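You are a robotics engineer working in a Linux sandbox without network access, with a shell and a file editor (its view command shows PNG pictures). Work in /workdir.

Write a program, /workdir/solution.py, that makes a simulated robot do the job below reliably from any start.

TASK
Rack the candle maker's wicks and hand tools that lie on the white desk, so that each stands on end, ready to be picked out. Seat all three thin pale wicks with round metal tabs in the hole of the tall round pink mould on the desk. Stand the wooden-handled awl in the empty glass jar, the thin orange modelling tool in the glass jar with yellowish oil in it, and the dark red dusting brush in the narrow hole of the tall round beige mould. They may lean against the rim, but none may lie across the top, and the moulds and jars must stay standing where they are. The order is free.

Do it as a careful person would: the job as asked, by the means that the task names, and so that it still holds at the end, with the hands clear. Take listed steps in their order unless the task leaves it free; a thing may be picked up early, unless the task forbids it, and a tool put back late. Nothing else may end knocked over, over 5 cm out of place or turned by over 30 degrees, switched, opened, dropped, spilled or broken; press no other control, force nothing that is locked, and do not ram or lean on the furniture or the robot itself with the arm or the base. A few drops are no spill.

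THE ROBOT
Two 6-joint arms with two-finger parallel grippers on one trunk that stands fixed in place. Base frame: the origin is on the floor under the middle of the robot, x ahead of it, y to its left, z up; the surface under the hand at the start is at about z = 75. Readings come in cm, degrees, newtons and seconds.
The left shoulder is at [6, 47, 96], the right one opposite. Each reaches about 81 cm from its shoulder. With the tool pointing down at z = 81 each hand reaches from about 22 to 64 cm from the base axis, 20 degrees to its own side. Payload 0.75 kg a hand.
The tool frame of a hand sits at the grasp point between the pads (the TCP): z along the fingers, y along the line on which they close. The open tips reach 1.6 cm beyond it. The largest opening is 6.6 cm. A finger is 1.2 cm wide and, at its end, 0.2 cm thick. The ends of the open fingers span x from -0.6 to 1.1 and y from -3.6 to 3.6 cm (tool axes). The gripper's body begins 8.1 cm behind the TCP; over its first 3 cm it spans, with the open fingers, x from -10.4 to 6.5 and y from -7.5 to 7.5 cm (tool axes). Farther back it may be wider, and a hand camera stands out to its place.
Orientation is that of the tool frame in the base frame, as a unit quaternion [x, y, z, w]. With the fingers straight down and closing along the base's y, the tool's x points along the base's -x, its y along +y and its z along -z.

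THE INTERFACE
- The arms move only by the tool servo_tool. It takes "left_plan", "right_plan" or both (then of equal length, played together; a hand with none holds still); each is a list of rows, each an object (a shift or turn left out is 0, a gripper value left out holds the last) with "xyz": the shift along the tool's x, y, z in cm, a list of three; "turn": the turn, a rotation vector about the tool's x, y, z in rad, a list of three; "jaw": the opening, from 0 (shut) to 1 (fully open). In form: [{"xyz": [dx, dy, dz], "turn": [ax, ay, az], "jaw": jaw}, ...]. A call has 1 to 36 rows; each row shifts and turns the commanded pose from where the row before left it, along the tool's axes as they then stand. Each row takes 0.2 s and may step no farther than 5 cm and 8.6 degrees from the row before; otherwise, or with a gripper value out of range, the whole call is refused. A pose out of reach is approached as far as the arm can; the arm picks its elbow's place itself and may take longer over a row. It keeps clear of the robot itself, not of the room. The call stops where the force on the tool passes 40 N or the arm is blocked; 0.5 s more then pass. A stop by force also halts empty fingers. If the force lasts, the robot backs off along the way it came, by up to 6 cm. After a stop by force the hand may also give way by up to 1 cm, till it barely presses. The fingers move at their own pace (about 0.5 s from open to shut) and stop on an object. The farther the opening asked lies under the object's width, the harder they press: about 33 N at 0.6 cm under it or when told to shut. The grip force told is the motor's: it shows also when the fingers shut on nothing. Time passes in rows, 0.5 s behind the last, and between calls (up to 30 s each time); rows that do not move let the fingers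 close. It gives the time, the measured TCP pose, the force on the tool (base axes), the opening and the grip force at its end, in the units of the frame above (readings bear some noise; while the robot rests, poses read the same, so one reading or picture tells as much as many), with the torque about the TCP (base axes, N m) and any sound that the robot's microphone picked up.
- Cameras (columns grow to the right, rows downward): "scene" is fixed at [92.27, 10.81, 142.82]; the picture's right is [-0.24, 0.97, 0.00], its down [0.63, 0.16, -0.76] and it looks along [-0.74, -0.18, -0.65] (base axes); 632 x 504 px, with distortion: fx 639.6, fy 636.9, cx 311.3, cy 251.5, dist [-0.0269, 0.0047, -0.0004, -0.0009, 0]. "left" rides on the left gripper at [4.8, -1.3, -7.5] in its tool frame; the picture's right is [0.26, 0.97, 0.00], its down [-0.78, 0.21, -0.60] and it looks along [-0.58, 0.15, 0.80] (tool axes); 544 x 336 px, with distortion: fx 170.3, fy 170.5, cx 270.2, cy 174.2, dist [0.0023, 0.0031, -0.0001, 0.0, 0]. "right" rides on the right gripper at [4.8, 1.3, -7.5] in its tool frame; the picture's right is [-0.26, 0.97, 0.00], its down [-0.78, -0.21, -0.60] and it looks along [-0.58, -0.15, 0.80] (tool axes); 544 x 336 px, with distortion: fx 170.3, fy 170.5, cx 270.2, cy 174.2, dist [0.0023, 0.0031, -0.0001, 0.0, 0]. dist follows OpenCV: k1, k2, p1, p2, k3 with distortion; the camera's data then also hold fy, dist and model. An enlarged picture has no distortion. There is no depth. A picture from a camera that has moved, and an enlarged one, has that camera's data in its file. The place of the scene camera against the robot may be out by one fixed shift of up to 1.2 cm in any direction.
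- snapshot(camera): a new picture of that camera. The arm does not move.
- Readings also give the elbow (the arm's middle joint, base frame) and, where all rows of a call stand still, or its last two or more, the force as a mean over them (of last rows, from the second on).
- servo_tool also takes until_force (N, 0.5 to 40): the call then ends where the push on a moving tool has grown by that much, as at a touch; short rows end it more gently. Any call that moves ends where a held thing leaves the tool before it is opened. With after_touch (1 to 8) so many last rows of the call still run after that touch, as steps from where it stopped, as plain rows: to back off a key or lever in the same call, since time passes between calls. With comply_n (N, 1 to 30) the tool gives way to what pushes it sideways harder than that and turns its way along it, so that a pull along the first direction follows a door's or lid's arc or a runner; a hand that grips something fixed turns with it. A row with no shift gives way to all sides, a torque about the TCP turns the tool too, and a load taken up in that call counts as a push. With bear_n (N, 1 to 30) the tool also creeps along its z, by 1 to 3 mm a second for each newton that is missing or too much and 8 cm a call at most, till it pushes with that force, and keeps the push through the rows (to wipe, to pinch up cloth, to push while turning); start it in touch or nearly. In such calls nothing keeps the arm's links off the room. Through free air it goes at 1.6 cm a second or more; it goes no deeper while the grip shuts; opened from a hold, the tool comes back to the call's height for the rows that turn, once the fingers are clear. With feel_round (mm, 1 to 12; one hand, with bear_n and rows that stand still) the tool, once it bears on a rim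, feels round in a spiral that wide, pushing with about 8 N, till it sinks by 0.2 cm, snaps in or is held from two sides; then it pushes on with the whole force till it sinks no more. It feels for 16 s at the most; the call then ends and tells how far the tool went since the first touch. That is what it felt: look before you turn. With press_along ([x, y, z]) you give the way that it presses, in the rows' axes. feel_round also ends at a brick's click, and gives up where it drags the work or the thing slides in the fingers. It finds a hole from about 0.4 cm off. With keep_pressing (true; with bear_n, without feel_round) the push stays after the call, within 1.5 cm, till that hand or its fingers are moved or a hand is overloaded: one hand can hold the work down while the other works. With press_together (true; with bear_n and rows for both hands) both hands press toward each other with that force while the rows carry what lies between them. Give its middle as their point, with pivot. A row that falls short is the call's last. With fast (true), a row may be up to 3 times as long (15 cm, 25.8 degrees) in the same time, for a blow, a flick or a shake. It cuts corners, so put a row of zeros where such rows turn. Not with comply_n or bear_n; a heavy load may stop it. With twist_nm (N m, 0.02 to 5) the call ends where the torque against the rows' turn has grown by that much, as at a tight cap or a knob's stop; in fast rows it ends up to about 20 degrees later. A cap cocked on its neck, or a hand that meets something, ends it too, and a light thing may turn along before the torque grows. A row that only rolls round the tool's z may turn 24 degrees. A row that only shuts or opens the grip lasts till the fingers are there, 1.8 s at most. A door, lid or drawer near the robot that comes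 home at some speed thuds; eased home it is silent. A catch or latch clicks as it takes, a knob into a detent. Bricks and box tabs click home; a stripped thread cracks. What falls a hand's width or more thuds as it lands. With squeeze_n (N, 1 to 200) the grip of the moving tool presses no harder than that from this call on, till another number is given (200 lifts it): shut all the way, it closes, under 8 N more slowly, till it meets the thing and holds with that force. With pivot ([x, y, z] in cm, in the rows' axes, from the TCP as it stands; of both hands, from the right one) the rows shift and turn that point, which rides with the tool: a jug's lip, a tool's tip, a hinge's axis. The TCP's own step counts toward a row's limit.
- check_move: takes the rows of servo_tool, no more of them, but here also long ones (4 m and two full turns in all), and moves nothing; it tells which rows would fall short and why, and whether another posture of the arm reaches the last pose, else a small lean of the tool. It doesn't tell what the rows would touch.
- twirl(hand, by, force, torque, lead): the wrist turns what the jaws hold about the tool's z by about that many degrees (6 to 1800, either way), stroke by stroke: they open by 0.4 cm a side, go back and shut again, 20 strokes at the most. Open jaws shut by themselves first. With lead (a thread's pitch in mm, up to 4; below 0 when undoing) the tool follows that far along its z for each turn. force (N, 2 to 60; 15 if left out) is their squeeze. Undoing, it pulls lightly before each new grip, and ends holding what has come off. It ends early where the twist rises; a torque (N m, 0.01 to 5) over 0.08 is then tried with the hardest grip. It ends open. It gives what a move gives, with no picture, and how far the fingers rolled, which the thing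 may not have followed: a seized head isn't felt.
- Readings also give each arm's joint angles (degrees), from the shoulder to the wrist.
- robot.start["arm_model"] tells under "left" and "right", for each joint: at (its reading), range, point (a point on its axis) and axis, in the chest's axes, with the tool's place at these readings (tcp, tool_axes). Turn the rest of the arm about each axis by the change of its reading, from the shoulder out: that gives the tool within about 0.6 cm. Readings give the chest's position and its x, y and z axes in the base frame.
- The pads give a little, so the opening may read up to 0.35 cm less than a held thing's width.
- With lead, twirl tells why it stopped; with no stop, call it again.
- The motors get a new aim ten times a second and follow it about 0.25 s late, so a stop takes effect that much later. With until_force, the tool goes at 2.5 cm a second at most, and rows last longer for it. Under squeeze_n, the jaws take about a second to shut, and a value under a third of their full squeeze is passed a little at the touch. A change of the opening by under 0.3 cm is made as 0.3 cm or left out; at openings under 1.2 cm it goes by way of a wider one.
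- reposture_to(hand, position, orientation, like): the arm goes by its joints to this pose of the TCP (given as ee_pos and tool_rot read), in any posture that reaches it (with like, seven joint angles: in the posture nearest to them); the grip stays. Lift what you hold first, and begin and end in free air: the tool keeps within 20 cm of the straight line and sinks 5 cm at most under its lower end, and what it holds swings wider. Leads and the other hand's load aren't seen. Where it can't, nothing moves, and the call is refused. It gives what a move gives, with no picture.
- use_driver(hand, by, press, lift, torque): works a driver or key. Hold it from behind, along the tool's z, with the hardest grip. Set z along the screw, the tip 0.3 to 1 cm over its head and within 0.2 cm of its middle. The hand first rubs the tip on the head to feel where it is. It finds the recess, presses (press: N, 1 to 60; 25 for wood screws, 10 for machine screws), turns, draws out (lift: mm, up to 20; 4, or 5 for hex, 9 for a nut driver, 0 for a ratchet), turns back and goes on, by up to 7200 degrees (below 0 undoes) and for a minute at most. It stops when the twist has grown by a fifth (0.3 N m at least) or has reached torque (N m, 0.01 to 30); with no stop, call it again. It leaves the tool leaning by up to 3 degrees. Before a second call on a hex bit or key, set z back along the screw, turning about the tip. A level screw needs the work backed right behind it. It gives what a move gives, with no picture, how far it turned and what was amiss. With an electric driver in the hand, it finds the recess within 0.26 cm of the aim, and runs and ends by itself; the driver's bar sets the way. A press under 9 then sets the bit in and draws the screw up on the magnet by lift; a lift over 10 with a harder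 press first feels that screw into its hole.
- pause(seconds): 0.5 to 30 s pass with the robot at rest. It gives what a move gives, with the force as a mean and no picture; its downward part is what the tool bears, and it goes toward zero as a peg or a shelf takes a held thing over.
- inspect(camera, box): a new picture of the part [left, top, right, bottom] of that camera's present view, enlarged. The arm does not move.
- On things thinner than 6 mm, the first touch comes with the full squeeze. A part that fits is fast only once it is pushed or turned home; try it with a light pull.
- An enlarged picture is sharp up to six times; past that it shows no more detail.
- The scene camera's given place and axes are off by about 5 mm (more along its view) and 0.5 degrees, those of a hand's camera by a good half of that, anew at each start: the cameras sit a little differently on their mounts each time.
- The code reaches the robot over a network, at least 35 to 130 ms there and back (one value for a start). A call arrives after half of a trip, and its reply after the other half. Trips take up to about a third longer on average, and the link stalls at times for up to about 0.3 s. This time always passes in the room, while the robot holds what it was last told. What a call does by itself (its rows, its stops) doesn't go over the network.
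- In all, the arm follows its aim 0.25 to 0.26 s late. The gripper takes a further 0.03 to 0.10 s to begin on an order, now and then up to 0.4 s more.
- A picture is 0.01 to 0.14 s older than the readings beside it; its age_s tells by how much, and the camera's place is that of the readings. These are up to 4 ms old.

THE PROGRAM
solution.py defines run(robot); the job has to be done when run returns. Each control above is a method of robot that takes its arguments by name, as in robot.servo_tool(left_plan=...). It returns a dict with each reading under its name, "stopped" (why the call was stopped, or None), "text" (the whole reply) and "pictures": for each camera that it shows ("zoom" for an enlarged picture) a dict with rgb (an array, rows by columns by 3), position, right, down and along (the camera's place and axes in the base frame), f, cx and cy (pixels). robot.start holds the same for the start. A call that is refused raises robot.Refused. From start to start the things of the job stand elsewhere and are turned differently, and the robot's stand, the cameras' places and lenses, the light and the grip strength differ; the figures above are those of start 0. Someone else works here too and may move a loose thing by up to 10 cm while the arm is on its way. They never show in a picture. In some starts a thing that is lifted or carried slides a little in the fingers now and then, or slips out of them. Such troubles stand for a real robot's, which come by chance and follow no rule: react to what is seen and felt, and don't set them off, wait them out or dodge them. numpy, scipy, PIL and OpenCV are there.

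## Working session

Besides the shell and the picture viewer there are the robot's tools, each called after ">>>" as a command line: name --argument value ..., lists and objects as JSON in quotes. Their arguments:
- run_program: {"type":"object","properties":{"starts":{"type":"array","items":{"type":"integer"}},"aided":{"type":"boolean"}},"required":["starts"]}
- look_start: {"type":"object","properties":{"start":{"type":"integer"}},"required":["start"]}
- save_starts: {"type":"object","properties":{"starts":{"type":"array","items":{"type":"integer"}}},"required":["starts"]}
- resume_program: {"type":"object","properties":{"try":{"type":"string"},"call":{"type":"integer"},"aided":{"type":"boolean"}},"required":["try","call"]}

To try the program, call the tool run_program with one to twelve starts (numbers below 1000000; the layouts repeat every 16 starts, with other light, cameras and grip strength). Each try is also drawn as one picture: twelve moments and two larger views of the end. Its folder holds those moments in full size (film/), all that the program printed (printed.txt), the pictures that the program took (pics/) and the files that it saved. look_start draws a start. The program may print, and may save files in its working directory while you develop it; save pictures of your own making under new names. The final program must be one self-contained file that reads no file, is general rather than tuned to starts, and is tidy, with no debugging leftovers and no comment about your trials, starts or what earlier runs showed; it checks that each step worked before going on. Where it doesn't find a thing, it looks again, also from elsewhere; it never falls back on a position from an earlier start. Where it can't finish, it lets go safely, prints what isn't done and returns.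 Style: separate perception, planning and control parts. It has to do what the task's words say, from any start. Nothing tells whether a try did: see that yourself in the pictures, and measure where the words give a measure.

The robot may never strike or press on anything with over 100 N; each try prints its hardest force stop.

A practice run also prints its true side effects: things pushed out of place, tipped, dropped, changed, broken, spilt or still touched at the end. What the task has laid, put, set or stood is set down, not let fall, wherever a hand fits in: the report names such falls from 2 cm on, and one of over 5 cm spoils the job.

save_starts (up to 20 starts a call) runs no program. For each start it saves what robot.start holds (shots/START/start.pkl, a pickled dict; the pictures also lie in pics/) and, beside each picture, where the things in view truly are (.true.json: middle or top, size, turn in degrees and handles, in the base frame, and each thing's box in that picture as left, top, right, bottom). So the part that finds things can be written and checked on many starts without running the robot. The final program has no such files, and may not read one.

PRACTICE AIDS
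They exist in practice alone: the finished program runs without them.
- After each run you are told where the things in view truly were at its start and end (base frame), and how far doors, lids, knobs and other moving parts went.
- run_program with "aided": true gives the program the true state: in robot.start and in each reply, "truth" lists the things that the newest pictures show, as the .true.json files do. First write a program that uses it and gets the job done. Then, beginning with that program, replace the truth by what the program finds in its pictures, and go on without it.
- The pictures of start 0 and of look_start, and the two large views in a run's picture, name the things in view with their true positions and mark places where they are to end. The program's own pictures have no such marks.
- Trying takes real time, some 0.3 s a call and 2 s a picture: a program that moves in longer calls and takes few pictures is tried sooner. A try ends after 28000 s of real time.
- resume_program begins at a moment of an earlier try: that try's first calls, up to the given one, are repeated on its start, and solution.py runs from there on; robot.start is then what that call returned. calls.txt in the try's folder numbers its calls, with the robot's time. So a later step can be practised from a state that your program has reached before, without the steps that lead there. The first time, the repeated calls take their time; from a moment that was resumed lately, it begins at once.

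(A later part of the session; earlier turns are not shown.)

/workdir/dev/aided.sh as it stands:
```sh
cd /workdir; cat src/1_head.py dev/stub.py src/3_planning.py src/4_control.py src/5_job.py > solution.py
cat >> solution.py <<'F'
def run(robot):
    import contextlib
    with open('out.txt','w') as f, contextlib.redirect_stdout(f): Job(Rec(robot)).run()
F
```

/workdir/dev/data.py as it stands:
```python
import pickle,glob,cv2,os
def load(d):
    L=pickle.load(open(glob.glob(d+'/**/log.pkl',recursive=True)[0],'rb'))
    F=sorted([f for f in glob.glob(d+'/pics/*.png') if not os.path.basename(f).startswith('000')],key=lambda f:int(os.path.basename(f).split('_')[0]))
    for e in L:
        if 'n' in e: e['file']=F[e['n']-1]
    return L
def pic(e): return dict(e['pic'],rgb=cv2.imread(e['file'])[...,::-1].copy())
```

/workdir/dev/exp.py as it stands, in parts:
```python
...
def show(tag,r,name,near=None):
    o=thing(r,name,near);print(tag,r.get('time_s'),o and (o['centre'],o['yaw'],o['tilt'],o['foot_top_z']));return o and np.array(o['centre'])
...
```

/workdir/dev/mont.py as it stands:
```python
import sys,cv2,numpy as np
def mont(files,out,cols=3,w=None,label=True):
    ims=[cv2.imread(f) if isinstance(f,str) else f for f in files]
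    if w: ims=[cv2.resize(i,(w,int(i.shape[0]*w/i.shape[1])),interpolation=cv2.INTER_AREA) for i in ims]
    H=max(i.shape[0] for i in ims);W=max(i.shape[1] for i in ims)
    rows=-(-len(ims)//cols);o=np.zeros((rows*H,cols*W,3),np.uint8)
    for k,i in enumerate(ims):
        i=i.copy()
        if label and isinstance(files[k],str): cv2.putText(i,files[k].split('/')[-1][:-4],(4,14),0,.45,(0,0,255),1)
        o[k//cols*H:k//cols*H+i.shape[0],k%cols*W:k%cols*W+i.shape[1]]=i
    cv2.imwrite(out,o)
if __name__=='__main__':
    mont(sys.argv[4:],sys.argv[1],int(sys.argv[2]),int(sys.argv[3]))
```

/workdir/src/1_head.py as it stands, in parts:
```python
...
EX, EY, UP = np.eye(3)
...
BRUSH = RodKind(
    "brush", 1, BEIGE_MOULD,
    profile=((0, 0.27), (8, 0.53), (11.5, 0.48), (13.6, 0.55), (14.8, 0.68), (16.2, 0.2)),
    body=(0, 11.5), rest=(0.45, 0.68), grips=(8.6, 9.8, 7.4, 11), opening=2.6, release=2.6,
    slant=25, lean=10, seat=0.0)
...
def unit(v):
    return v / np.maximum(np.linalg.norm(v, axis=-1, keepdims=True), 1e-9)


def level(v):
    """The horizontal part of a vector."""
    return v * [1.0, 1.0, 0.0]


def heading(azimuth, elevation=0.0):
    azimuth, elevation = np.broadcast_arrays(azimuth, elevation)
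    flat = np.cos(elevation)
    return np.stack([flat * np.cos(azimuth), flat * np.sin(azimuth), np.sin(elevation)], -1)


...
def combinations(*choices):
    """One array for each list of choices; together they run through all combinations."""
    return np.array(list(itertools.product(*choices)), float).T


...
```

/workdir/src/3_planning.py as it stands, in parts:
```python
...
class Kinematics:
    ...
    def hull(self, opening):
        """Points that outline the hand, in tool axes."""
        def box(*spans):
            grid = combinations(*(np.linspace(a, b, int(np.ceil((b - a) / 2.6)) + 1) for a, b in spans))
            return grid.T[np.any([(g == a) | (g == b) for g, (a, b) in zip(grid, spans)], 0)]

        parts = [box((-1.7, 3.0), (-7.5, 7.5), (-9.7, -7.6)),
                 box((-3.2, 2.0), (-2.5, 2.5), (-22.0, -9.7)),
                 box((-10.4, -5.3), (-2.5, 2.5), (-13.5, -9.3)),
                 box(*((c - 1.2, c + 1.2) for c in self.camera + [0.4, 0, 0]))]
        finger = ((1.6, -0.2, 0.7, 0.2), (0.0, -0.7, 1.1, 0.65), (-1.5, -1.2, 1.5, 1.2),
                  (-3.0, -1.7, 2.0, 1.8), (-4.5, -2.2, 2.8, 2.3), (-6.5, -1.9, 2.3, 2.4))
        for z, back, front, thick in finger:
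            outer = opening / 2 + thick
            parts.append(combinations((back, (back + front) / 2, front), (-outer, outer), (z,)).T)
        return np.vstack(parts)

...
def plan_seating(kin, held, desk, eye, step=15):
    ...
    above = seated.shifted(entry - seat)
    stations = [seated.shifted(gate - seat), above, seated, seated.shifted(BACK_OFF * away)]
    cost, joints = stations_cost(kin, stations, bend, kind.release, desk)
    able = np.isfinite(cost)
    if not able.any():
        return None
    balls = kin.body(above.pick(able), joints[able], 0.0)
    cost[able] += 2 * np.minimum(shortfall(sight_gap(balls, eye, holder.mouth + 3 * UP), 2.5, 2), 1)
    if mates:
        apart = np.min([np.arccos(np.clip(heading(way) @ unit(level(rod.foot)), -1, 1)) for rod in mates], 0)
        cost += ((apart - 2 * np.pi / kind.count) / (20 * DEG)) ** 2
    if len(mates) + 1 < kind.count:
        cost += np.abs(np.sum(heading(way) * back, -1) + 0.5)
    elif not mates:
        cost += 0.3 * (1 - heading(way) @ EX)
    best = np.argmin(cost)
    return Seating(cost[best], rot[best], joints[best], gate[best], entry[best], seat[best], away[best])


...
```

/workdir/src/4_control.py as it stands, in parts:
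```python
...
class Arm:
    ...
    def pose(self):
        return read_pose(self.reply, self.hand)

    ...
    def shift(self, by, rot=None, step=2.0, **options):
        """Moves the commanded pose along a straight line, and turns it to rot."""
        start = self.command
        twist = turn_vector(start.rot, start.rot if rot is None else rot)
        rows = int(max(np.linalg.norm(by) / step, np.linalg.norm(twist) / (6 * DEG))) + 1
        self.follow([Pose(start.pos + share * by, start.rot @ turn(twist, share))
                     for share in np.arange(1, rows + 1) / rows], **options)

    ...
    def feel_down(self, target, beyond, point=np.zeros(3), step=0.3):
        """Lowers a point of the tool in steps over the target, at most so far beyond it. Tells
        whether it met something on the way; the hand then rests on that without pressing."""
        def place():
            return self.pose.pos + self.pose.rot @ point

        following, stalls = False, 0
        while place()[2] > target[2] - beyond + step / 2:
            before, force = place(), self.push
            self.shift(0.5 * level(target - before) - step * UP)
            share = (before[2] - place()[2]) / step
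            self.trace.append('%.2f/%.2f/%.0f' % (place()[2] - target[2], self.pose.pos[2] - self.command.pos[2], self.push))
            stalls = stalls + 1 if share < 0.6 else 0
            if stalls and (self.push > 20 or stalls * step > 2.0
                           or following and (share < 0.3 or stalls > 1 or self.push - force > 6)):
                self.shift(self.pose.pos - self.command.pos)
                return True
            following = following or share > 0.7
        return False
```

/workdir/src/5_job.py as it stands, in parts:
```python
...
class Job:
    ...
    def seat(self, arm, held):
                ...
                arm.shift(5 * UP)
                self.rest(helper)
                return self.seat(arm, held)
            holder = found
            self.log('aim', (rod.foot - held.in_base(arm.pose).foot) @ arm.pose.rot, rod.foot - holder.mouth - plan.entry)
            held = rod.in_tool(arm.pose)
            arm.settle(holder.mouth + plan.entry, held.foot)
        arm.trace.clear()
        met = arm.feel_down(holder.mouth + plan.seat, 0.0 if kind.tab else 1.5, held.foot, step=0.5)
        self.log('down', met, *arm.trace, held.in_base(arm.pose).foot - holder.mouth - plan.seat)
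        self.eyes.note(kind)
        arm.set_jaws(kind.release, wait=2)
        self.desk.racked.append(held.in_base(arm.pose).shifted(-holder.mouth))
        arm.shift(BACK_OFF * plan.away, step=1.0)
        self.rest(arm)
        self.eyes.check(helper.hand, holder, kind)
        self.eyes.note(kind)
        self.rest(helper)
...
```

>>> run_program --starts '[0,3]' --aided true

```text
start 0: the program crashed; ended at 221 s after 255 calls; force stops 0; side effects: none; picture: runs/009_start0/film.png
truly, at the start (base frame, cm): tabbed wick middle [27.0, 20.0, 75.3], turned -90.0 degrees; tall pink tulip mould middle [41.8, 21.4, 78.0], turned -148.0 degrees; tabbed wick middle [37.0, 12.0, 75.4], turned -90.0 degrees; tabbed wick middle [27.0, 28.0, 75.3], turned -90.0 degrees; wooden awl middle [24.3, 5.0, 75.7], turned -96.0 degrees; empty candle jar middle [50.3, -5.6, 78.4], turned -169.0 degrees; orange modelling tool middle [34.2, -11.8, 75.5], turned -89.0 degrees; empty candle jar middle [49.4, 7.4, 78.4], turned -178.0 degrees; dusting brush middle [24.8, -21.8, 75.6], turned -86.0 degrees; tall rosebud mould middle [46.7, -23.8, 78.0], turned 87.0 degrees; warming plate middle [68.8, 26.3, 80.4], turned -88.0 degrees; warming plate cord middle [59.9, -24.0, 75.7]
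truly, at the end (base frame, cm): tabbed wick middle [42.4, 21.0, 82.0], turned 115.0 degrees; tall pink tulip mould middle [41.8, 21.4, 78.0], turned -148.0 degrees; tabbed wick middle [41.2, 21.2, 82.0], turned -162.0 degrees; tabbed wick middle [42.0, 22.4, 82.0], turned 62.0 degrees; wooden awl middle [24.3, 5.0, 75.7], turned -96.0 degrees; empty candle jar middle [50.3, -5.6, 78.4], turned -169.0 degrees; orange modelling tool middle [58.1, 1.5, 76.0], turned 165.0 degrees; empty candle jar middle [49.4, 7.4, 78.4], turned -178.0 degrees; dusting brush middle [24.8, -21.8, 75.6], turned -86.0 degrees; tall rosebud mould middle [46.7, -23.8, 78.0], turned 87.0 degrees
truly, parts that move: fan rotor turns from 0 (shut) to 360 (open) degrees: 0 at the start, 0 to 0 on the way, 0 at the end; fan button slides from 0 (shut) to 2 (open) mm: -0 at the start, -0 to -0 on the way, -0 at the end
Traceback (most recent call last):
  File "solution.py", line 850, in run
    with open('out.txt','w') as f, contextlib.redirect_stdout(f): Job(Rec(robot)).run()
                                                                  ~~~~~~~~~~~~~~~~~~~^^
  File "solution.py", line 832, in run
    print(rod.kind.name, rod.middle, '%.1f' % grasp.cost, grasp.hand, grasp.style, (grasp.joints / DEG).round())
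                                              ^^^^^^^^^^
AttributeError: 'NoneType' object has no attribute 'cost'

start 3: the program crashed; ended at 264 s after 309 calls; force stops 0; side effects: none; picture: runs/009_start3/film.png
truly, at the start (base frame, cm): tabbed wick middle [32.0, 20.0, 75.3], turned -90.0 degrees; tall pink tulip mould middle [49.6, 23.8, 78.0], turned 20.0 degrees; tabbed wick middle [42.0, 12.0, 75.4], turned -90.0 degrees; tabbed wick middle [32.0, 28.0, 75.3], turned -90.0 degrees; wooden awl middle [34.4, 4.4, 75.7], turned -176.0 degrees; empty candle jar middle [49.0, -1.0, 78.4], turned -90.0 degrees; orange modelling tool middle [36.4, -10.3, 75.5], turned -91.0 degrees; empty candle jar middle [57.8, 3.8, 78.4], turned -157.0 degrees; dusting brush middle [43.0, -32.0, 75.6], turned -145.0 degrees; tall rosebud mould middle [44.9, -12.8, 78.0], turned 7.0 degrees; warming plate cord middle [64.9, -24.0, 75.7]; warming plate middle [73.8, 26.3, 80.4], turned -88.0 degrees
truly, at the end (base frame, cm): tabbed wick middle [50.5, 23.3, 82.0], turned -136.0 degrees; tall pink tulip mould middle [49.6, 23.8, 78.0], turned 20.0 degrees; tabbed wick middle [51.2, 22.7, 81.9], turned -125.0 degrees; tabbed wick middle [48.0, 22.9, 81.8], turned -138.0 degrees; wooden awl middle [53.2, -0.9, 75.8], turned -177.0 degrees; empty candle jar middle [48.9, -1.0, 78.4], turned -91.0 degrees; orange modelling tool middle [57.4, 6.5, 82.4], turned -87.0 degrees; empty candle jar middle [57.8, 3.8, 78.4], turned -157.0 degrees; dusting brush middle [43.0, -32.0, 75.6], turned -145.0 degrees; tall rosebud mould middle [44.9, -12.8, 78.0], turned 7.0 degrees
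truly, parts that move: fan button slides from 0 (shut) to 2 (open) mm: -0 at the start, -0 to -0 on the way, -0 at the end; fan rotor turns from 0 (shut) to 360 (open) degrees: 0 at the start, 0 to 0 on the way, 0 at the end; dial turns from 0 (shut) to 355 (open) degrees: 0 at the start, 0 to 0 on the way, 0 at the end
Traceback (most recent call last):
  File "solution.py", line 850, in run
    with open('out.txt','w') as f, contextlib.redirect_stdout(f): Job(Rec(robot)).run()
                                                                  ~~~~~~~~~~~~~~~~~~~^^
  File "solution.py", line 832, in run
    print(rod.kind.name, rod.middle, '%.1f' % grasp.cost, grasp.hand, grasp.style, (grasp.joints / DEG).round())
                                              ^^^^^^^^^^
AttributeError: 'NoneType' object has no attribute 'cost'
```

```bash
cd /workdir; cut -c1-250 runs/009_start0/out.txt; echo; cut -c1-250 runs/009_start3/out.txt
```

```text
wick [27.01 20.   75.33] 1.0 left [7.8 1.  0.  0. ] [-56.  21. 127.   0.  33. 124.]
   touch 0.59/0.52/6 0.31/0.54/5 0.10/0.63/10 0.09/0.92/19 [-0.02  0.13  0.22] [-5.5, 7.8, 1.9]
   shut 0.07 1.8 lifted 0.07
   seating 0.2 [ -7.  35. 116. -97.  89. 151.] [-0.   -1.    0.04] [ 0.56 -0.33 -4.  ]
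   aim [ 0.4  -0.75  0.2 ] [-0.49 -0.36  1.8 ]
   aim [-0.09 -0.03  0.08] [-0.04 -0.09  0.1 ]
   down False 4.61/0.44/6 4.00/0.33/6 3.50/0.33/6 3.03/0.36/7 2.50/0.32/7 2.04/0.37/6 1.58/0.41/8 1.09/0.42/7 0.51/0.34/8 0.01/0.34/7 [0.   0.04 0.01]
     true [ 0.5 -0.3  1.1] t2 f[77.1, 87.1]
     true [ 0.6 -0.4  1. ] t0 f[77.0, 87.0]
wick [36.99 12.   75.33] 4.9 left [ 7.8  1.  10.   0. ] [-43.  47.  75.  -7.  66. -39.]
   touch 0.42/0.52/4 0.23/0.63/7 0.22/0.92/12 [-0.01 -0.05  0.25] [-8.3, 7.1, 1.5]
   shut 0.09 1.2 lifted 0.09
   seating 1.9 [-66.  22. 133. -70. -74.  23.] [ 0.99  0.   -0.12] [-0.56 -0.33 -4.  ]
   aim [-0.15 -0.71 -0.01] [-1.92 -1.33  2.4 ]
   aim [-0.   -0.03 -0.17] [-0.12 -0.2   0.  ]
   down False 4.43/0.50/5 3.82/0.40/8 3.30/0.38/7 2.86/0.44/7 2.27/0.35/8 1.77/0.35/9 1.30/0.38/8 0.81/0.39/8 0.27/0.35/8 0.06/0.63/11 [ 0.04 -0.04  0.06]
     true [ 0.6 -0.4  1. ] t0 f[77.0, 87.0] [-0.6 -0.3  1. ] t2 f[77.0, 87.0]
     true [ 0.6 -0.4  1. ] t0 f[77.0, 87.0] [-0.6 -0.2  1. ] t0 f[77.0, 87.0]
wick [27.01 28.   75.33] 4.5 left [7.8 1.  0.  0. ] [-47.  14. 140.   0.  26. 133.]
   touch 0.62/0.51/6 0.33/0.52/6 0.06/0.55/9 0.04/0.83/26 [ 0.1  -0.04  0.2 ] [-6.3, 4.6, 2.3]
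   shut 0.07 0.1 lifted 0.09
   seating 2.0 [ -3.  35. 118. -93.  91. 152.] [-0.   -1.    0.05] [ 0.    0.65 -4.  ]
   aim [ 0.51 -0.61  0.45] [-0.6   1.75  1.5 ]
   aim [-0.1  -0.12 -0.16] [0.   0.12 0.  ]
   down False 4.74/0.44/5 4.23/0.42/6 3.69/0.38/7 3.17/0.36/6 2.63/0.33/7 2.18/0.37/7 1.63/0.32/8 1.15/0.34/7 0.72/0.42/6 0.18/0.37/7 [ 0.   -0.01  0.18]
     true [ 0.6 -0.4  1. ] t0 f[77.0, 87.0] [-0.6 -0.2  1. ] t0 f[77.0, 87.0] [-0.1  0.6  1.2] t1 f[77.2, 87.2]
     true [ 0.6 -0.4  1. ] t0 f[77.0, 87.0] [-0.6 -0.2  1. ] t0 f[77.0, 87.0] [0.2 1.  1. ] t4 f[77.0, 87.1]
modelling tool [ 34.2  -11.8   75.45] 0.6 left [10.2 -1.  32.   0. ] [-59.  55.  65. -28.  35.  50.]
   touch 0.59/-0.06/6 0.60/0.25/9 [ 0.2  -0.07  0.6 ] [-11.4, 16.2, 5.5]
   shut 0.75 3.5 lifted 0.75
   seating 0.1 [-53.  44.  51.  39.  69. 123.] [ 0.63  0.13 -0.76] [-0.95  0.55 -6.1 ]
   aim [0.3  0.2  0.05] [ 0.19 -0.23  2.03]
   aim [-0.04  0.06 -0.09] [-0.08 -0.1   0.12]
   down True 5.16/-1.42/0 4.87/-1.19/0 4.32/-1.24/1 4.10/-0.96/0 4.06/-0.48/2 [ 0.04 -0.1   3.63]
     true [ 1.9 -1.2  5.4] t71 f[79.1, 95.4]
     true

wick [32.01 20.   75.33] 0.8 left [7.8 1.  0.  0. ] [-50.  24. 120.   0.  36. 130.]
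   touch 0.56/0.62/6 0.24/0.60/5 0.09/0.75/13 [-0.02  0.12  0.2 ] [-8.8, 8.0, 1.4]
   shut 0.08 1.1 lifted 0.08
   seating 0.1 [ -53.   41.  101.   97.   88. -142.] [0.87 0.5  0.05] [ 0.56 -0.33 -4.  ]
   aim [-0.15 -0.77 -0.42] [-0.21 -0.78  2.1 ]
   aim [ 0.01  0.03 -0.05] [-0.02 -0.03 -0.1 ]
   down False 4.45/0.52/5 3.82/0.40/6 3.28/0.36/8 2.79/0.37/9 2.29/0.37/8 1.63/0.21/9 1.16/0.24/9 0.66/0.24/9 0.19/0.27/9 [0.01 0.03 0.19]
     true [ 0.6 -0.3  1.1] t3 f[77.1, 87.1]
     true [ 0.7 -0.1  1. ] t0 f[77.0, 87.0]
wick [41.99 12.   75.33] 4.6 left [7.8 1.  5.  0. ] [-41.  51.  66.  -4.  67. -39.]
   touch 0.35/0.37/4 0.21/0.53/8 0.18/0.80/11 [-0.07  0.04  0.18] [-3.0, 2.8, 3.7]
   shut 0.08 1.5 lifted 0.08
   seating 1.9 [-51.  27. 129. -54. -73.  19.] [ 1.    0.   -0.04] [-0.56 -0.33 -4.  ]
   aim [-0.41 -0.71 -0.4 ] [-2.46 -1.2   2.7 ]
   aim [ 0.11  0.04 -0.1 ] [ 0.07 -0.09 -0.1 ]
   down False 4.77/0.64/8 4.16/0.54/8 3.49/0.37/8 3.03/0.41/9 2.55/0.43/8 2.09/0.48/10 1.50/0.38/10 1.06/0.44/9 0.49/0.38/9 0.08/0.46/10 [-0.02 -0.06  0.08]
     true [ 0.7 -0.1  1. ] t0 f[77.0, 87.0] [-0.5 -0.5  1.1] t2 f[77.1, 87.1]
     true [ 0.7 -0.1  1. ] t0 f[77.0, 87.0] [-0.6 -0.3  1. ] t0 f[77.0, 87.0]
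wick [32.01 28.   75.33] 5.1 left [7.8 1.  0.  0. ] [-40.  18. 132.   0.  30. 140.]
   touch 0.62/0.65/6 0.31/0.64/7 0.02/0.65/14 0.01/0.94/23 [-0.18  0.15  0.08] [-6.2, 6.5, -0.2]
   shut 0.1 1.7 lifted 0.1
   seating 2.6 [ -53.   44.   94.   86.   97. -138.] [0.71 0.71 0.05] [ 0.    0.65 -4.  ]
   aim [-0.11 -0.8  -0.39] [-0.94  1.04  2.3 ]
   aim [-0.11  0.17 -0.02] [-0.01  0.05 -0.1 ]
   down True 4.88/0.40/4 4.57/0.58/6 3.96/0.48/8 3.40/0.42/7 2.99/0.51/8 2.63/0.64/10 2.25/0.76/8 1.79/0.80/10 1.35/0.86/11 1.03/1.03/12 0.67/1.17/12 0.26/1.25/15 0.16/1.65/18 [ 0.07 -0.04  0.17]
     true [0.6 0.  1. ] t1 f[77.0, 87.0] [-0.6 -0.3 -0.4] t0 f[75.6, 85.6] [0.1 0.6 1.1] t3 f[77.1, 87.1]
     true [ 0.9 -0.5  1. ] t0 f[77.0, 87.0] [ 1.6 -1.1  0.9] t22 f[77.0, 86.9] [-1.6 -0.9  0.8] t25 f[77.0, 86.6]
modelling tool [ 36.4  -10.3   75.45] 1.3 left [10.2 -1.  32.   0. ] [-56.  55.  64. -30.  38.  56.]
   touch 0.61/0.77/10 0.61/1.07/13 0.61/1.37/16 0.61/1.67/18 0.61/1.97/21 [ 0.08 -0.    0.62] [-9.6, 15.5, 3.8]
   shut 0.8 4.6 lifted 0.8
   seating 0.4 [-46.  34.  82.  76.  30.  63.] [ 0.85 -0.2  -0.49] [-0.  -1.1 -6.1]
   aim [-0.68  0.87  0.2 ] [-0.56 -0.95  1.74]
   aim [-0.08 -0.12 -0.13] [-0.47  0.53 -0.99]
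   down True 6.16/0.07/4 5.61/0.02/4 5.20/0.11/4 4.71/0.11/4 4.44/0.33/5 4.09/0.48/4 3.69/0.56/5 3.37/0.73/4 3.01/0.85/5 2.52/0.86/5 2.01/0.86/5 1.50/0.85/4 0.92/0.77/4 0.31/0.66/5 0.25/1.08/9 [0.01 0.16 0.14]
     true [-0.1  2.3  1.9] t86 f[75.5, 91.9]
     true [-0.4  2.7  0.6] t76 f[75.3, 89.6]
awl [34.4   4.4  75.72] 1.0 left [10.6 -1.  10.   0. ] [-50.  54.  61.  -9.  72. 129.]
   touch 0.36/0.24/5 0.33/0.51/8 [-0.1  -0.06  0.33] [-4.0, 4.3, 3.3]
   shut 1.37 3.8 lifted 1.37
   seating 0.0 [ -55.   40.   70. -117.  -36.  -86.] [ 0.81 -0.25 -0.52] [-1.1 -0.  -6.1]
   aim [-0.38  0.03 -0.25] [-0.47  0.34  1.8 ]
   aim [ 0.09 -0.11  0.01] [0.11 0.02 0.  ]
   down True 6.67/0.12/3 6.25/0.20/4 5.76/0.22/3 5.47/0.44/4 5.33/0.80/4 [-0.02  0.17  5.06]
     true [1.5 0.1 5.3] t68 f[80.4, 93.9]
     true
```

View /workdir/runs/009_start3/film.png

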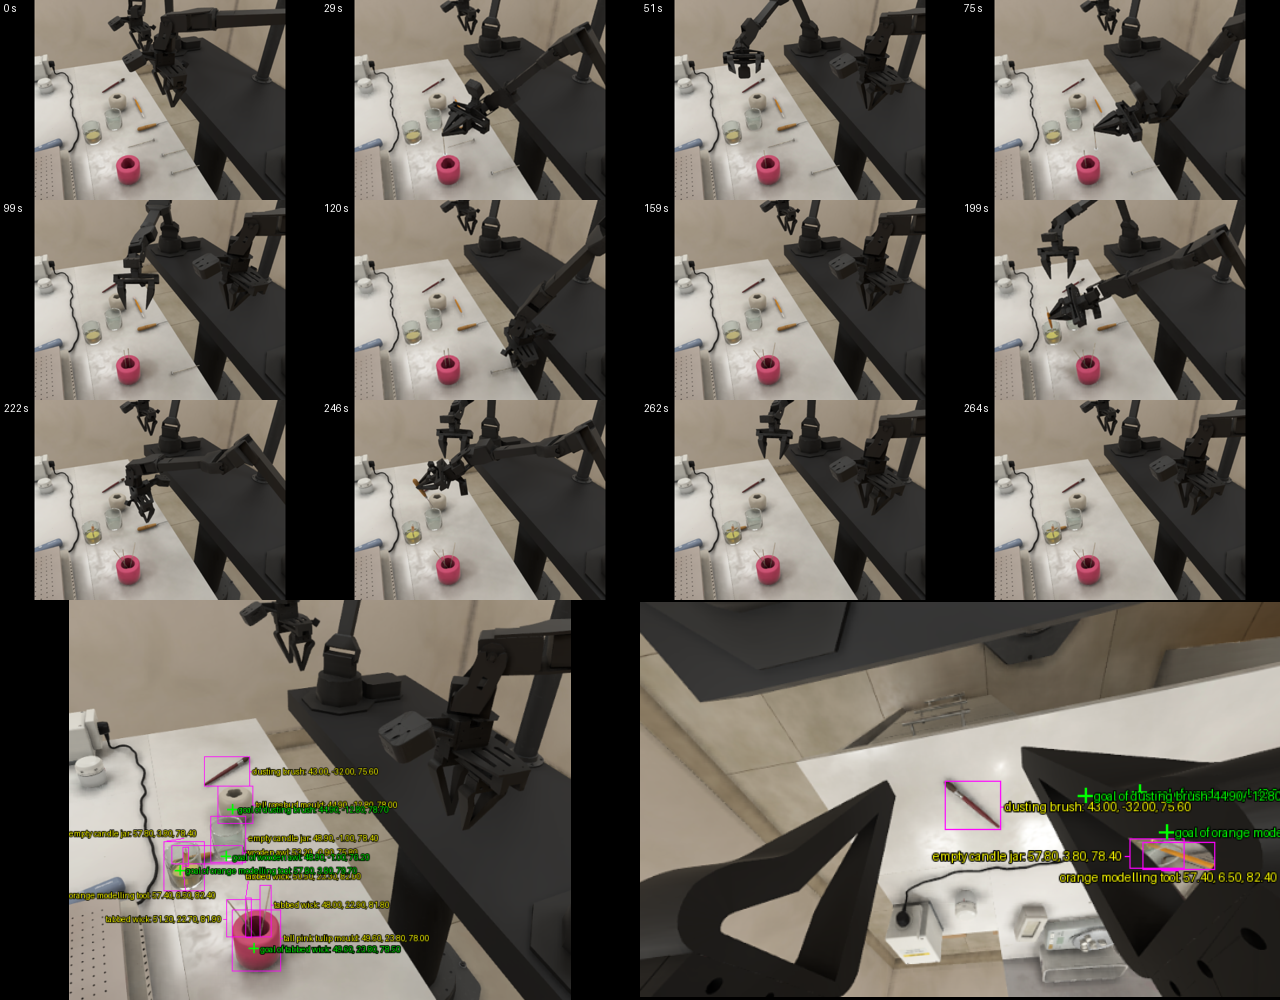

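```bash
cd /workdir; python - <<'E'
p='src/4_control.py';s=open(p).read()
a=s.index("        following, stalls = False, 0")
s=s[:a]+'''        stalls = 0
        while place()[2] > target[2] - beyond + step / 2:
            before, push = place(), self.push
            self.shift(0.5 * level(target - before) - step * UP)
            self.trace.append('%.2f/%.2f/%.0f' % (place()[2] - target[2], self.pose.pos[2] - self.command.pos[2], self.push))
            stalls = stalls + 1 if before[2] - place()[2] < 0.25 * step else 0
            pressing = self.push > (10 if stalls > 1 else max(push + 6, 12) if stalls else 22)
            if pressing or self.pose.pos[2] - self.command.pos[2] > 2.2:
                self.shift(self.pose.pos - self.command.pos)
                return True
        return False


'''
open(p,'w').write(s)
p='src/3_planning.py';s=open(p).read()
a=s.index("    if mates:\n        apart");b=s.index("    best = np.argmin(cost)\n    return Seating")
s=s[:a]+'''    if kind.count > 1:      # they go round the hole, so that the last place is left on the hand's side
        previous = unit(level(mates[-1].foot)) if mates else back
        cost += 10 * (1 - np.sum(heading(way - 2 * np.pi / kind.count) * previous, -1))
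    else:
        cost += 0.3 * (1 - heading(way) @ EX)
'''+s[b:]
a=s.index("        finger = ((1.6");b=s.index("        return np.vstack(parts)")
s=s[:a]+'''        for z in (1.6, 0.9, 0.2, -0.6, -1.6, -3.0, -4.5, -6.5):
            back, front, thick = (np.interp(z, (-6.5, -4.5, 1.6), sizes)
                                  for sizes in ((-1.9, -2.2, -0.2), (2.3, 2.8, 0.7), (2.4, 2.3, 0.2)))
            outer = opening / 2 + thick
            parts.append(combinations((back, (back + front) / 2, front), (-outer, outer), (z,)).T)
'''+s[b:]
open(p,'w').write(s)
p='src/5_job.py';s=open(p).read()
s=s.replace("0.0 if kind.tab else 1.5","1.5 if kind is BRUSH else 0.0").replace("*arm.trace, held","*arm.trace[-4:], held")
open(p,'w').write(s)
E
sh dev/aided.sh; python dev/plantest.py 0 3 5| cut -c1-120
```

```text
== 0 [array([ 24.,  32., 102.]), array([ 24., -32., 102.])] [np.float64(0.03), np.float64(0.05)] 0.2
wick left 1.1 [7.8 1.  0.  0. ] seat 0.4 [ -9.  46.  90. -76. 107. 138.] view [ 60.  34.  68.  11.  42. -11.] 71 0.4
wick left 1.8 [ 7.8  1.  10.   0. ] seat 0.9 [-44.  18. 142. -16. -64.   5.] view [ 60.  34.  68.  11.  42. -11.] 71 0.5
wick left 2.8 [7.8 1.  0.  0. ] seat 2.1 [ -6.  48.  85. -75. 109. 136.] view [ 60.  34.  68.  11.  42. -11.] 71 0.4
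model left 0.6 [10.2 -1.  32.   0. ] seat 0.1 [-53.  45.  51.  38.  70. 123.] view [ 47.  -5. 110.  13.  40. -14.] 81 0.
awl left 1.8 [10.6  1.  25.  10. ] seat 0.2 [-57.  43.  60.  54.  46. -97.] view [ 22.  16.  96.  39.  55. -73.] 79 0.6
brush right 1.9 [  8.6   1.   25.  -10. ] seat 0.0 [ 50.  33.  85. -57.  82. 110.] view [-72.  15.  96.  28.  29. -43.] 
== 3 [array([ 24.,  32., 102.]), array([ 24., -32., 102.])] [np.float64(0.03), np.float64(0.04)] 0.2
wick left 0.9 [7.8 1.  0.  0. ] seat 0.2 [ -53.   42.  101.   97.   88. -142.] view [ 31.  32.  90. 103.  52.  56.] 93 0
wick left 2.6 [7.8 1.  5.  0. ] seat 1.8 [-11.  25. 135.  36. -71. -12.] view [ 56.  42.  63.  14.  33. -15.] 97 0.4
wick left 4.2 [ 7.8 -1.  20.  -5. ] seat 1.2 [-56.  31. 104.  80.  75.  48.] view [ 45.  35.  70.  37.  43. -52.] 100 0.
model left 1.3 [10.2 -1.  32.   0. ] seat 0.4 [-46.  34.  82.  76.  29.  63.] view [ 34.  29.  76.  28.  48. -43.] 97 0.
awl left 1.0 [10.6 -1.  10.   0. ] seat 0.0 [ -55.   40.   69. -118.  -36.  -86.] view [ 42.  -4. 116.  15.  33. -18.] 9
brush right 0.5 [ 8.6  1.  25.   0. ] seat 0.0 [  19.   39.   81.   70.   79. -108.] view [-75.  41.  57.  32.  63. -70.
== 5 [array([ 16.,  24., 102.]), array([ 24., -32., 102.])] [np.float64(0.04), np.float64(0.02)] 0.2
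wick left 1.6 [7.8 1.  0.  0. ] seat 0.9 [-30.  30. 130. -31. -76.  10.] view [ 50.  47.  70. 130.  24.  42.] 76 0.2
wick left 4.0 [7.8 1.  5.  0. ] seat 2.9 [ 11.  40.  99. -92.  86. 139.] view [ 50.  47.  70. 130.  24.  42.] 76 0.3
wick left 3.5 [7.8 1.  0.  0. ] seat 2.6 [-32.  28. 136. -33. -80.   9.] view [ 50.  47.  70. 130.  24.  42.] 76 0.2
model left 0.3 [10.2 -1.  25.   0. ] seat 0.0 [-46.  34.  74.  49.  74.  95.] view [ 42.  22.  74.  26.  58. -42.] 84 0.
awl left 0.3 [10.6 -1.  25.   0. ] seat 0.0 [-52.  36.  68.  41.  55. 110.] view [ 48.   5. 105.  13.  35. -15.] 85 0.5
brush right 0.4 [ 8.6  1.  25.   0. ] seat 0.0 [ 54.  37.  75. -61.  49.  89.] view [-80.   7. 107.  49.  47. -86.] 51 0
```

>>> run_program --starts '[1,4,5]' --aided true

```text
start 1: the program ran to its end; ended at 317 s after 401 calls; force stops 0; side effects: none; picture: runs/010_start1/film.png
truly, at the start (base frame, cm): tabbed wick middle [27.0, 20.0, 75.3], turned -90.0 degrees; tall pink tulip mould middle [41.9, 21.0, 78.0], turned 91.0 degrees; tabbed wick middle [37.0, 12.0, 75.4], turned -90.0 degrees; tabbed wick middle [27.0, 28.0, 75.3], turned -90.0 degrees; wooden awl middle [31.7, 2.8, 75.7], turned -167.0 degrees; empty candle jar middle [47.0, 4.4, 78.4], turned 73.0 degrees; orange modelling tool middle [28.0, -10.8, 75.5], turned -57.0 degrees; empty candle jar middle [54.5, 15.9, 78.4], turned -12.0 degrees; dusting brush middle [29.8, -34.3, 75.6], turned -67.0 degrees; tall rosebud mould middle [40.1, -15.8, 78.0], turned -93.0 degrees; warming plate middle [68.8, 26.3, 80.4], turned -88.0 degrees
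truly, at the end (base frame, cm): tabbed wick middle [41.9, 21.9, 82.0], turned 159.0 degrees; tall pink tulip mould middle [41.9, 21.1, 78.0], turned 90.0 degrees; tabbed wick middle [43.5, 22.1, 81.4], turned -122.0 degrees; tabbed wick middle [40.8, 19.6, 81.8], turned 96.0 degrees; wooden awl middle [49.2, 4.5, 82.0], turned -171.0 degrees; empty candle jar middle [47.0, 4.4, 78.4], turned 73.0 degrees; orange modelling tool middle [57.1, 16.6, 82.4], turned -166.0 degrees; empty candle jar middle [54.5, 15.9, 78.4], turned -12.0 degrees; dusting brush middle [44.0, -14.8, 84.8], turned 14.0 degrees; tall rosebud mould middle [40.1, -15.8, 78.0], turned -93.0 degrees; small weighing cup middle [16.5, 67.5, 77.3], turned -90.0 degrees
truly, parts that move: fan button slides from 0 (shut) to 2 (open) mm: -0 at the start, -0 to -0 on the way, -0 at the end; fan rotor turns from 0 (shut) to 360 (open) degrees: 0 at the start, 0 to 0 on the way, 0 at the end; top drawer unit drawer slides from 0 (shut) to 535 (open) mm: 0 at the start, 0 to 0 on the way, 0 at the end; dial turns from 0 (shut) to 355 (open) degrees: 0 at the start, 0 to 0 on the way, 0 at the end

start 4: the program ran to its end; ended at 305 s after 397 calls; force stops 0; side effects: none; picture: runs/010_start4/film.png
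truly, at the start (base frame, cm): tabbed wick middle [27.0, 20.0, 75.3], turned -90.0 degrees; tall pink tulip mould middle [46.2, 22.1, 78.0], turned -108.0 degrees; tabbed wick middle [37.0, 12.0, 75.4], turned -90.0 degrees; tabbed wick middle [27.0, 28.0, 75.3], turned -90.0 degrees; wooden awl middle [34.8, -1.1, 75.7], turned -46.0 degrees; empty candle jar middle [52.9, 1.8, 78.4], turned -91.0 degrees; orange modelling tool middle [24.3, -22.5, 75.5], turned -98.0 degrees; empty candle jar middle [48.0, 11.1, 78.4], turned 66.0 degrees; dusting brush middle [32.0, -42.9, 75.6], turned -76.0 degrees; tall rosebud mould middle [43.1, -12.7, 78.0], turned -71.0 degrees; warming plate cord middle [59.9, -24.0, 75.7]; warming plate middle [68.8, 26.3, 80.4], turned -88.0 degrees
truly, at the end (base frame, cm): tabbed wick middle [45.8, 21.4, 82.0], turned 150.0 degrees; tall pink tulip mould middle [46.2, 22.1, 78.0], turned -108.0 degrees; tabbed wick middle [46.9, 21.9, 82.0], turned 6.0 degrees; tabbed wick middle [45.5, 23.7, 82.0], turned 140.0 degrees; wooden awl middle [54.6, 0.4, 81.7], turned -33.0 degrees; empty candle jar middle [52.9, 1.8, 78.4], turned -91.0 degrees; orange modelling tool middle [49.3, 8.7, 82.4], turned 117.0 degrees; empty candle jar middle [48.0, 11.1, 78.4], turned 66.0 degrees; dusting brush middle [42.0, -16.4, 84.9], turned -105.0 degrees; tall rosebud mould middle [43.1, -12.7, 78.0], turned -71.0 degrees
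truly, parts that move: fan rotor turns from 0 (shut) to 360 (open) degrees: 0 at the start, 0 to 0 on the way, 0 at the end; fan button slides from 0 (shut) to 2 (open) mm: -0 at the start, -0 to -0 on the way, -0 at the end; wick case lid turns from 0 (shut) to 125 (open) degrees: -0 at the start, -0 to -0 on the way, -0 at the end; dial turns from 0 (shut) to 355 (open) degrees: 0 at the start, 0 to 0 on the way, 0 at the end

start 5: the program ran to its end; ended at 238 s after 242 calls; force stops 0; side effects: none; picture: runs/010_start5/film.png
truly, at the start (base frame, cm): tabbed wick middle [27.0, 30.0, 75.3], turned -90.0 degrees; tall pink tulip mould middle [53.3, 32.2, 78.0], turned 34.0 degrees; tabbed wick middle [37.0, 22.0, 75.4], turned -90.0 degrees; tabbed wick middle [27.0, 38.0, 75.3], turned -90.0 degrees; wooden awl middle [31.3, 14.0, 75.7], turned 172.0 degrees; empty candle jar middle [48.2, 6.4, 78.4], turned 43.0 degrees; orange modelling tool middle [31.2, 3.7, 75.5], turned -162.0 degrees; empty candle jar middle [49.4, 20.5, 78.4], turned 178.0 degrees; dusting brush middle [32.3, -28.5, 75.6], turned -91.0 degrees; tall rosebud mould middle [51.0, -5.7, 78.0], turned 12.0 degrees
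truly, at the end (base frame, cm): tabbed wick middle [53.7, 31.5, 82.0], turned 157.0 degrees; tall pink tulip mould middle [53.3, 32.2, 78.0], turned 34.0 degrees; tabbed wick middle [53.5, 32.8, 82.0], turned 52.0 degrees; tabbed wick middle [27.0, 38.0, 75.3], turned -90.0 degrees; wooden awl middle [31.3, 14.0, 75.7], turned 172.0 degrees; empty candle jar middle [48.2, 6.4, 78.4], turned 43.0 degrees; orange modelling tool middle [31.2, 3.7, 75.5], turned -162.0 degrees; empty candle jar middle [49.4, 20.5, 78.4], turned 178.0 degrees; dusting brush middle [32.3, -28.5, 75.6], turned -91.0 degrees; tall rosebud mould middle [51.0, -5.7, 78.0], turned 12.0 degrees
truly, parts that move: fan button slides from 0 (shut) to 2 (open) mm: -0 at the start, -0 to -0 on the way, -0 at the end; fan rotor turns from 0 (shut) to 360 (open) degrees: 0 at the start, 0 to 0 on the way, 0 at the end
```

```bash
cd /workdir; cut -c1-200 runs/010_start1/out.txt; echo; grep -v "aim\|touch\|shut" runs/010_start4/out.txt | cut -c1-200; echo; sed -n '/^wick/,$p' runs/010_start5/out.txt | grep -v "aim\|touch\|shut" | cut -c1-200 | head -24
```

```text
wick [27.01 20.   75.33] 1.1 left [7.8 1.  0.  0. ] [-56.  21. 127.   0.  33. 124.]
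   touch 0.52/0.59/6 0.21/0.58/5 0.00/0.67/10 -0.01/0.96/19 [-0.1   0.11  0.1 ] [-6.2, 8.9, 0.7]
   shut 0.06 1.0 lifted 0.06
   seating 0.3 [ -9.  46.  90. -77. 106. 137.] [-0.5  -0.87  0.04] [-0.65  0.   -4.  ]
   aim [-0.07 -0.1  -0.19] [-0.34  0.02  2.  ]
   aim [ 0.1  -0.04  0.07] [-0.09 -0.13 -0.1 ]
   down False 1.62/0.47/8 1.10/0.45/8 0.59/0.44/9 0.09/0.44/8 [0.03 0.   0.09]
     true [-0.6  0.1  1.2] t4 f[77.1, 87.2]
     true [-0.9  0.1  1. ] t0 f[77.0, 87.0]
wick [36.99 12.   75.33] 2.5 left [7.8 1.  5.  0. ] [-44.  44.  80.  -4.  60. -42.]
   touch 0.67/0.69/5 0.20/0.52/6 -0.00/0.62/8 -0.01/0.91/13 -0.02/1.20/17 [-0.12 -0.08 -0.  ] [-9.2, 10.9, 1.6]
   shut 0.1 2.0 lifted 0.1
   seating 1.7 [-45.  23. 141. -16. -73.   4.] [ 0.87 -0.5  -0.04] [ 0.33 -0.56 -4.  ]
   aim [ 0.29 -0.18  0.  ] [ 0.29 -2.12  2.2 ]
   aim [-0.23 -0.03 -0.08] [-0.09  0.    0.1 ]
   down False 1.12/1.05/15 0.72/1.15/15 0.31/1.23/16 0.06/1.47/18 [ 0.25 -0.11  0.06]
     true [-0.9  0.1 -0.6] t1 f[75.4, 85.4] [ 0.5 -0.5  1.1] t4 f[77.0, 87.1]
     true [1.1 1.6 0.9] t23 f[76.9, 86.8] [1.9 0.4 0.7] t27 f[76.9, 86.6]
wick [27.01 28.   75.33] 3.9 left [7.8 1.  0.  0. ] [-47.  14. 140.   0.  26. 133.]
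   touch 0.46/0.44/7 0.24/0.52/6 -0.01/0.57/12 -0.02/0.86/28 [-0.11  0.04  0.06] [-7.4, 7.1, 0.8]
   shut 0.1 -0.1 lifted 0.1
   seating 3.2 [ -6.  48.  85. -75. 109. 135.] [-0.5  -0.87  0.05] [ 0.33  0.56 -4.  ]
   aim [-0.01 -0.03 -0.08] [0.86 1.73 2.1 ]
   aim [ 0.02 -0.12 -0.07] [-0.12  0.1  -0.2 ]
   down True 2.68/1.12/16 2.10/1.04/13 2.07/1.51/18 2.02/1.95/23 [ 0.33 -0.07  2.08]
     true [1.  1.5 0.6] t16 f[76.6, 86.7] [1.4 1.1 0.5] t38 f[77.1, 85.9] [0.4 0.5 3.1] t4 f[79.1, 89.2]
     true [0.  0.8 1. ] t0 f[77.0, 87.0] [1.6 1.  0.4] t36 f[76.9, 85.9] [-1.1 -1.5  0.8] t23 f[76.9, 86.8]
modelling tool [ 28.   -10.8   75.45] 2.3 left [10.2 -1.  18.  10. ] [-67.  51.  68.  -9.  42.  -6.]
   touch 0.50/0.56/5 0.09/0.45/6 0.08/0.74/11 0.08/1.04/13 [-0.08  0.09  0.08] [-7.8, 16.6, 1.4]
   shut 0.74 3.4 lifted 0.74
   seating 0.1 [ -45.   37.   70. -126.  -59.  -80.] [ 0.73  0.25 -0.64] [-1.1 -0.  -6.1]
   aim [0.03 0.09 0.21] [-0.18 -0.14  1.75]
   aim [ 0.01  0.02 -0.01] [ 0.04  0.15 -0.46]
   down False 1.53/0.69/4 0.94/0.59/5 0.47/0.62/5 0.05/0.71/6 [ 0.04 -0.05  0.05]
     true [2. 0. 2.] t69 f[75.5, 92.0]
     true [2.6 0.7 0.6] t54 f[75.3, 89.5]
awl [31.7   2.8  75.72] 1.1 left [10.6  1.  10.   0. ] [-52.  51.  66. -10.  67. -61.]
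   touch 0.35/0.33/4 0.03/0.31/6 0.02/0.60/11 0.01/0.89/14 [-0.01  0.07  0.02] [-8.6, 10.1, 3.5]
   shut 1.34 2.4 lifted 1.34
   seating 0.0 [ -57.   37.   74. -116.  -52.   88.] [ 0.84  0.   -0.54] [-1.1 -0.  -6.1]
   aim [-0.11 -0.35  0.13] [ 0.2  -0.01  1.81]
   aim [ 0.1   0.11 -0.01] [-0.08  0.17 -0.4 ]
   down False 1.56/0.47/5 1.16/0.58/5 0.62/0.53/5 0.20/0.61/6 [-0.01 -0.04  0.2 ]
     true [1.4 0.  0.5] t68 f[75.5, 89.0]
     true [2.2 0.1 0.2] t46 f[76.5, 87.6]
brush [ 29.8  -34.3   75.56] 0.8 right [ 8.6  1.  25.   0. ] [  8.  20. 136.  41.  38.  39.]
   touch 0.60/0.45/6 0.30/0.45/6 -0.06/0.39/6 -0.25/0.50/9 -0.27/0.78/23 [-0.06  0.07 -0.23] [-2.4, -7.3, 2.4]
   shut 0.9 -0.6 lifted 0.9
   seating 0.1 [ 64.  32.  88. -59.  82. 110.] [ 0.7  -0.49 -0.52] [ 0.   0.  -2.6]
   aim [-0.75 -0.33  0.11] [-0.02 -0.49  2.53]
   aim [ 0.05 -0.18  0.13] [ 0.07 -0.17 -0.08]
   down True 0.40/0.66/6 -0.06/0.71/7 -0.17/1.09/10 -0.25/1.51/13 [ 0.33 -0.07 -0.12]
     true [1.5 0.7 5.3] t80 f[78.2, 94.5]
     true [3.9 1.  3.8] t51 f[78.1, 91.5]

wick [27.01 20.   75.33] 1.2 left [7.8 1.  0.  0. ] [-56.  21. 127.   0.  33. 124.]
   seating 0.3 [-13.  29. 131.  48. -79. -15.] [ 0.5  -0.87  0.04] [-0.33 -0.56 -4.  ]
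   down False 1.73/0.28/9 1.25/0.30/10 0.73/0.28/10 0.22/0.27/10 [-0.03 -0.03  0.22]
     true [-0.3 -0.5  1.2] t3 f[77.2, 87.3]
     true [-0.4 -0.7  1. ] t0 f[77.0, 87.0]
wick [36.99 12.   75.33] 2.2 left [7.8 1.  5.  0. ] [-44.  44.  80.  -4.  60. -42.]
   seating 1.9 [ -56.   40.   99.   91.   86. -139.] [ 0.87  0.5  -0.04] [ 0.65  0.   -4.  ]
   down False 1.50/0.31/7 1.00/0.31/8 0.43/0.24/7 0.05/0.36/9 [0.04 0.02 0.05]
     true [-0.4 -0.6  1. ] t1 f[77.0, 87.0] [0.7 0.  1.1] t2 f[77.0, 87.1]
     true [-0.4 -0.7  1. ] t0 f[77.0, 87.0] [1. 0. 1.] t4 f[77.0, 87.1]
wick [27.01 28.   75.33] 2.8 left [7.8 1.  0.  0. ] [-47.  14. 140.   0.  26. 133.]
   seating 1.9 [ -8.  28. 134.  52. -82. -14.] [ 0.5  -0.87  0.05] [-0.32  0.56 -4.  ]
   down False 1.57/0.36/10 1.01/0.30/10 0.50/0.29/10 0.12/0.41/11 [ 0.1  -0.02  0.12]
     true [-0.4 -0.7  1. ] t0 f[77.0, 87.0] [0.6 0.3 1. ] t6 f[77.0, 87.1] [-0.2  0.6  1.1] t3 f[77.1, 87.1]
     true [-0.4 -0.7  1. ] t0 f[77.0, 87.0] [ 0.7 -0.2  1. ] t0 f[77.0, 87.0] [-0.7  1.6  1. ] t15 f[76.9, 87.0]
modelling tool [ 24.3  -22.5   75.45] 1.9 right [10.2  1.  18.  10. ] [ 55.  31. 109.   0.  60. -29.]
   seating 0.2 [ 57.  41.  78.  61. -22. -30.] [ 0.77  0.57 -0.28] [-0.55  0.95 -6.1 ]
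   down False 1.54/0.14/7 1.07/0.17/7 0.54/0.14/8 0.03/0.13/8 [ 0.06 -0.11  0.03]
     true [ 1.1 -1.8  2. ] t85 f[75.6, 92.0]
     true [ 0.6 -2.7  0.7] t90 f[75.4, 89.5]
awl [34.8  -1.1  75.72] 1.1 right [10.6  1.  10.   0. ] [50. 50. 70. 11. 60. 90.]
   seating 0.1 [ 51.  41.  71. -77.  28. 107.] [ 0.85  0.31 -0.43] [-0.95  0.55 -6.1 ]
   down False 1.63/0.22/6 1.14/0.23/6 0.57/0.16/7 0.14/0.23/8 [-0.09  0.05  0.14]
     true [ 1.2 -0.8  0.3] t71 f[75.4, 88.8]
     true [ 1.7 -1.4 -0.1] t67 f[75.3, 88.2]
brush [ 32.   -42.9   75.56] 0.5 right [ 8.6  1.  25.   0. ] [-11.  21. 134.  36.  41.  35.]
   seating 0.0 [  20.   36.   86.   70.   78. -109.] [-0.31  0.87 -0.39] [ 0.   0.  -2.6]
   down True 0.40/0.47/4 0.03/0.60/7 -0.00/1.04/10 -0.06/1.48/12 [-0.05  0.22 -0.04]
     true [1.5 0.1 5.3] t92 f[78.2, 94.4]
     true [-1.1 -3.7  3.9] t71 f[78.0, 91.8]

wick [27.01 30.   75.33] 1.6 left [7.8 1.  0.  0. ] [-43.  13. 143.   0.  24. 137.]
   seating 0.8 [-30.  30. 130. -31. -75.  10.] [ 1.   -0.    0.04] [ 0.33 -0.56 -4.  ]
   down False 1.69/0.29/10 1.26/0.36/10 0.70/0.31/10 0.21/0.32/11 [-0.03 -0.04  0.21]
     true [ 0.3 -0.6  1.2] t1 f[77.2, 87.2]
     true [ 0.4 -0.7  1. ] t0 f[77.0, 87.0]
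wick [36.99 22.   75.33] 3.7 left [7.8 1.  5.  0. ] [-35.  35.  99.  -4.  51. -32.]
   seating 2.7 [ 11.  40.  99. -91.  86. 139.] [ 0.26 -0.97 -0.04] [ 0.33  0.56 -4.  ]
   down False 1.54/0.42/7 0.97/0.35/8 0.43/0.31/7 -0.05/0.33/8 [-0.01 -0.02 -0.05]
     true [ 0.4 -0.7  1. ] t0 f[77.0, 87.0] [0.4 0.6 1.1] t2 f[77.0, 87.1]
     true [ 0.4 -0.7  1. ] t0 f[77.0, 87.0] [0.2 0.6 1. ] t0 f[77.0, 87.0]
wick [27.01 38.   75.33] 3.3 left [7.8 1.  0.  0. ] [-27.   8. 153.   0.  19. 153.]
wick [27.01 38.   75.33] 3.3 left [7.8 1.  0.  0. ] [-27.   8. 153.   0.  19. 153.]
wick [27.01 38.   75.33] 3.3 left [7.8 1.  0.  0. ] [-27.   8. 153.   0.  19. 153.]
wick [27.01 38.   75.33] 3.3 left [7.8 1.  0.  0. ] [-27.   8. 153.   0.  19. 153.]
wick [27.01 38.   75.33] 3.3 left [7.8 1.  0.  0. ] [-27.   8. 153.   0.  19. 153.]
wick [27.01 38.   75.33] 3.3 left [7.8 1.  0.  0. ] [-27.   8. 153.   0.  19. 153.]
wick [27.01 38.   75.33] 3.3 left [7.8 1.  0.  0. ] [-27.   8. 153.   0.  19. 153.]
```

```bash
cd /workdir; cat > dev/show.py <<'E'
import sys,subprocess;sys.path.insert(0,'dev')
from data import *
# show.py out cols width run filter-expr
out,cols,w,run,ex=sys.argv[1:6]
F=[]
for r in run.split(','):
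    L=load('runs/'+r)
    F+=[e['file'] for i,e in enumerate(L) if eval(ex,dict(i=i,tag=e['tag'],cam=e['cam'],kind=e.get('kind','')))]
if len(sys.argv)>6: F=eval('F['+sys.argv[6]+']')
subprocess.run(['python','dev/mont.py',out,cols,w]+F)
E
python dev/show.py tmp/a.png 4 480 010_start1 "tag=='check'"
```

```text
(no output)
```

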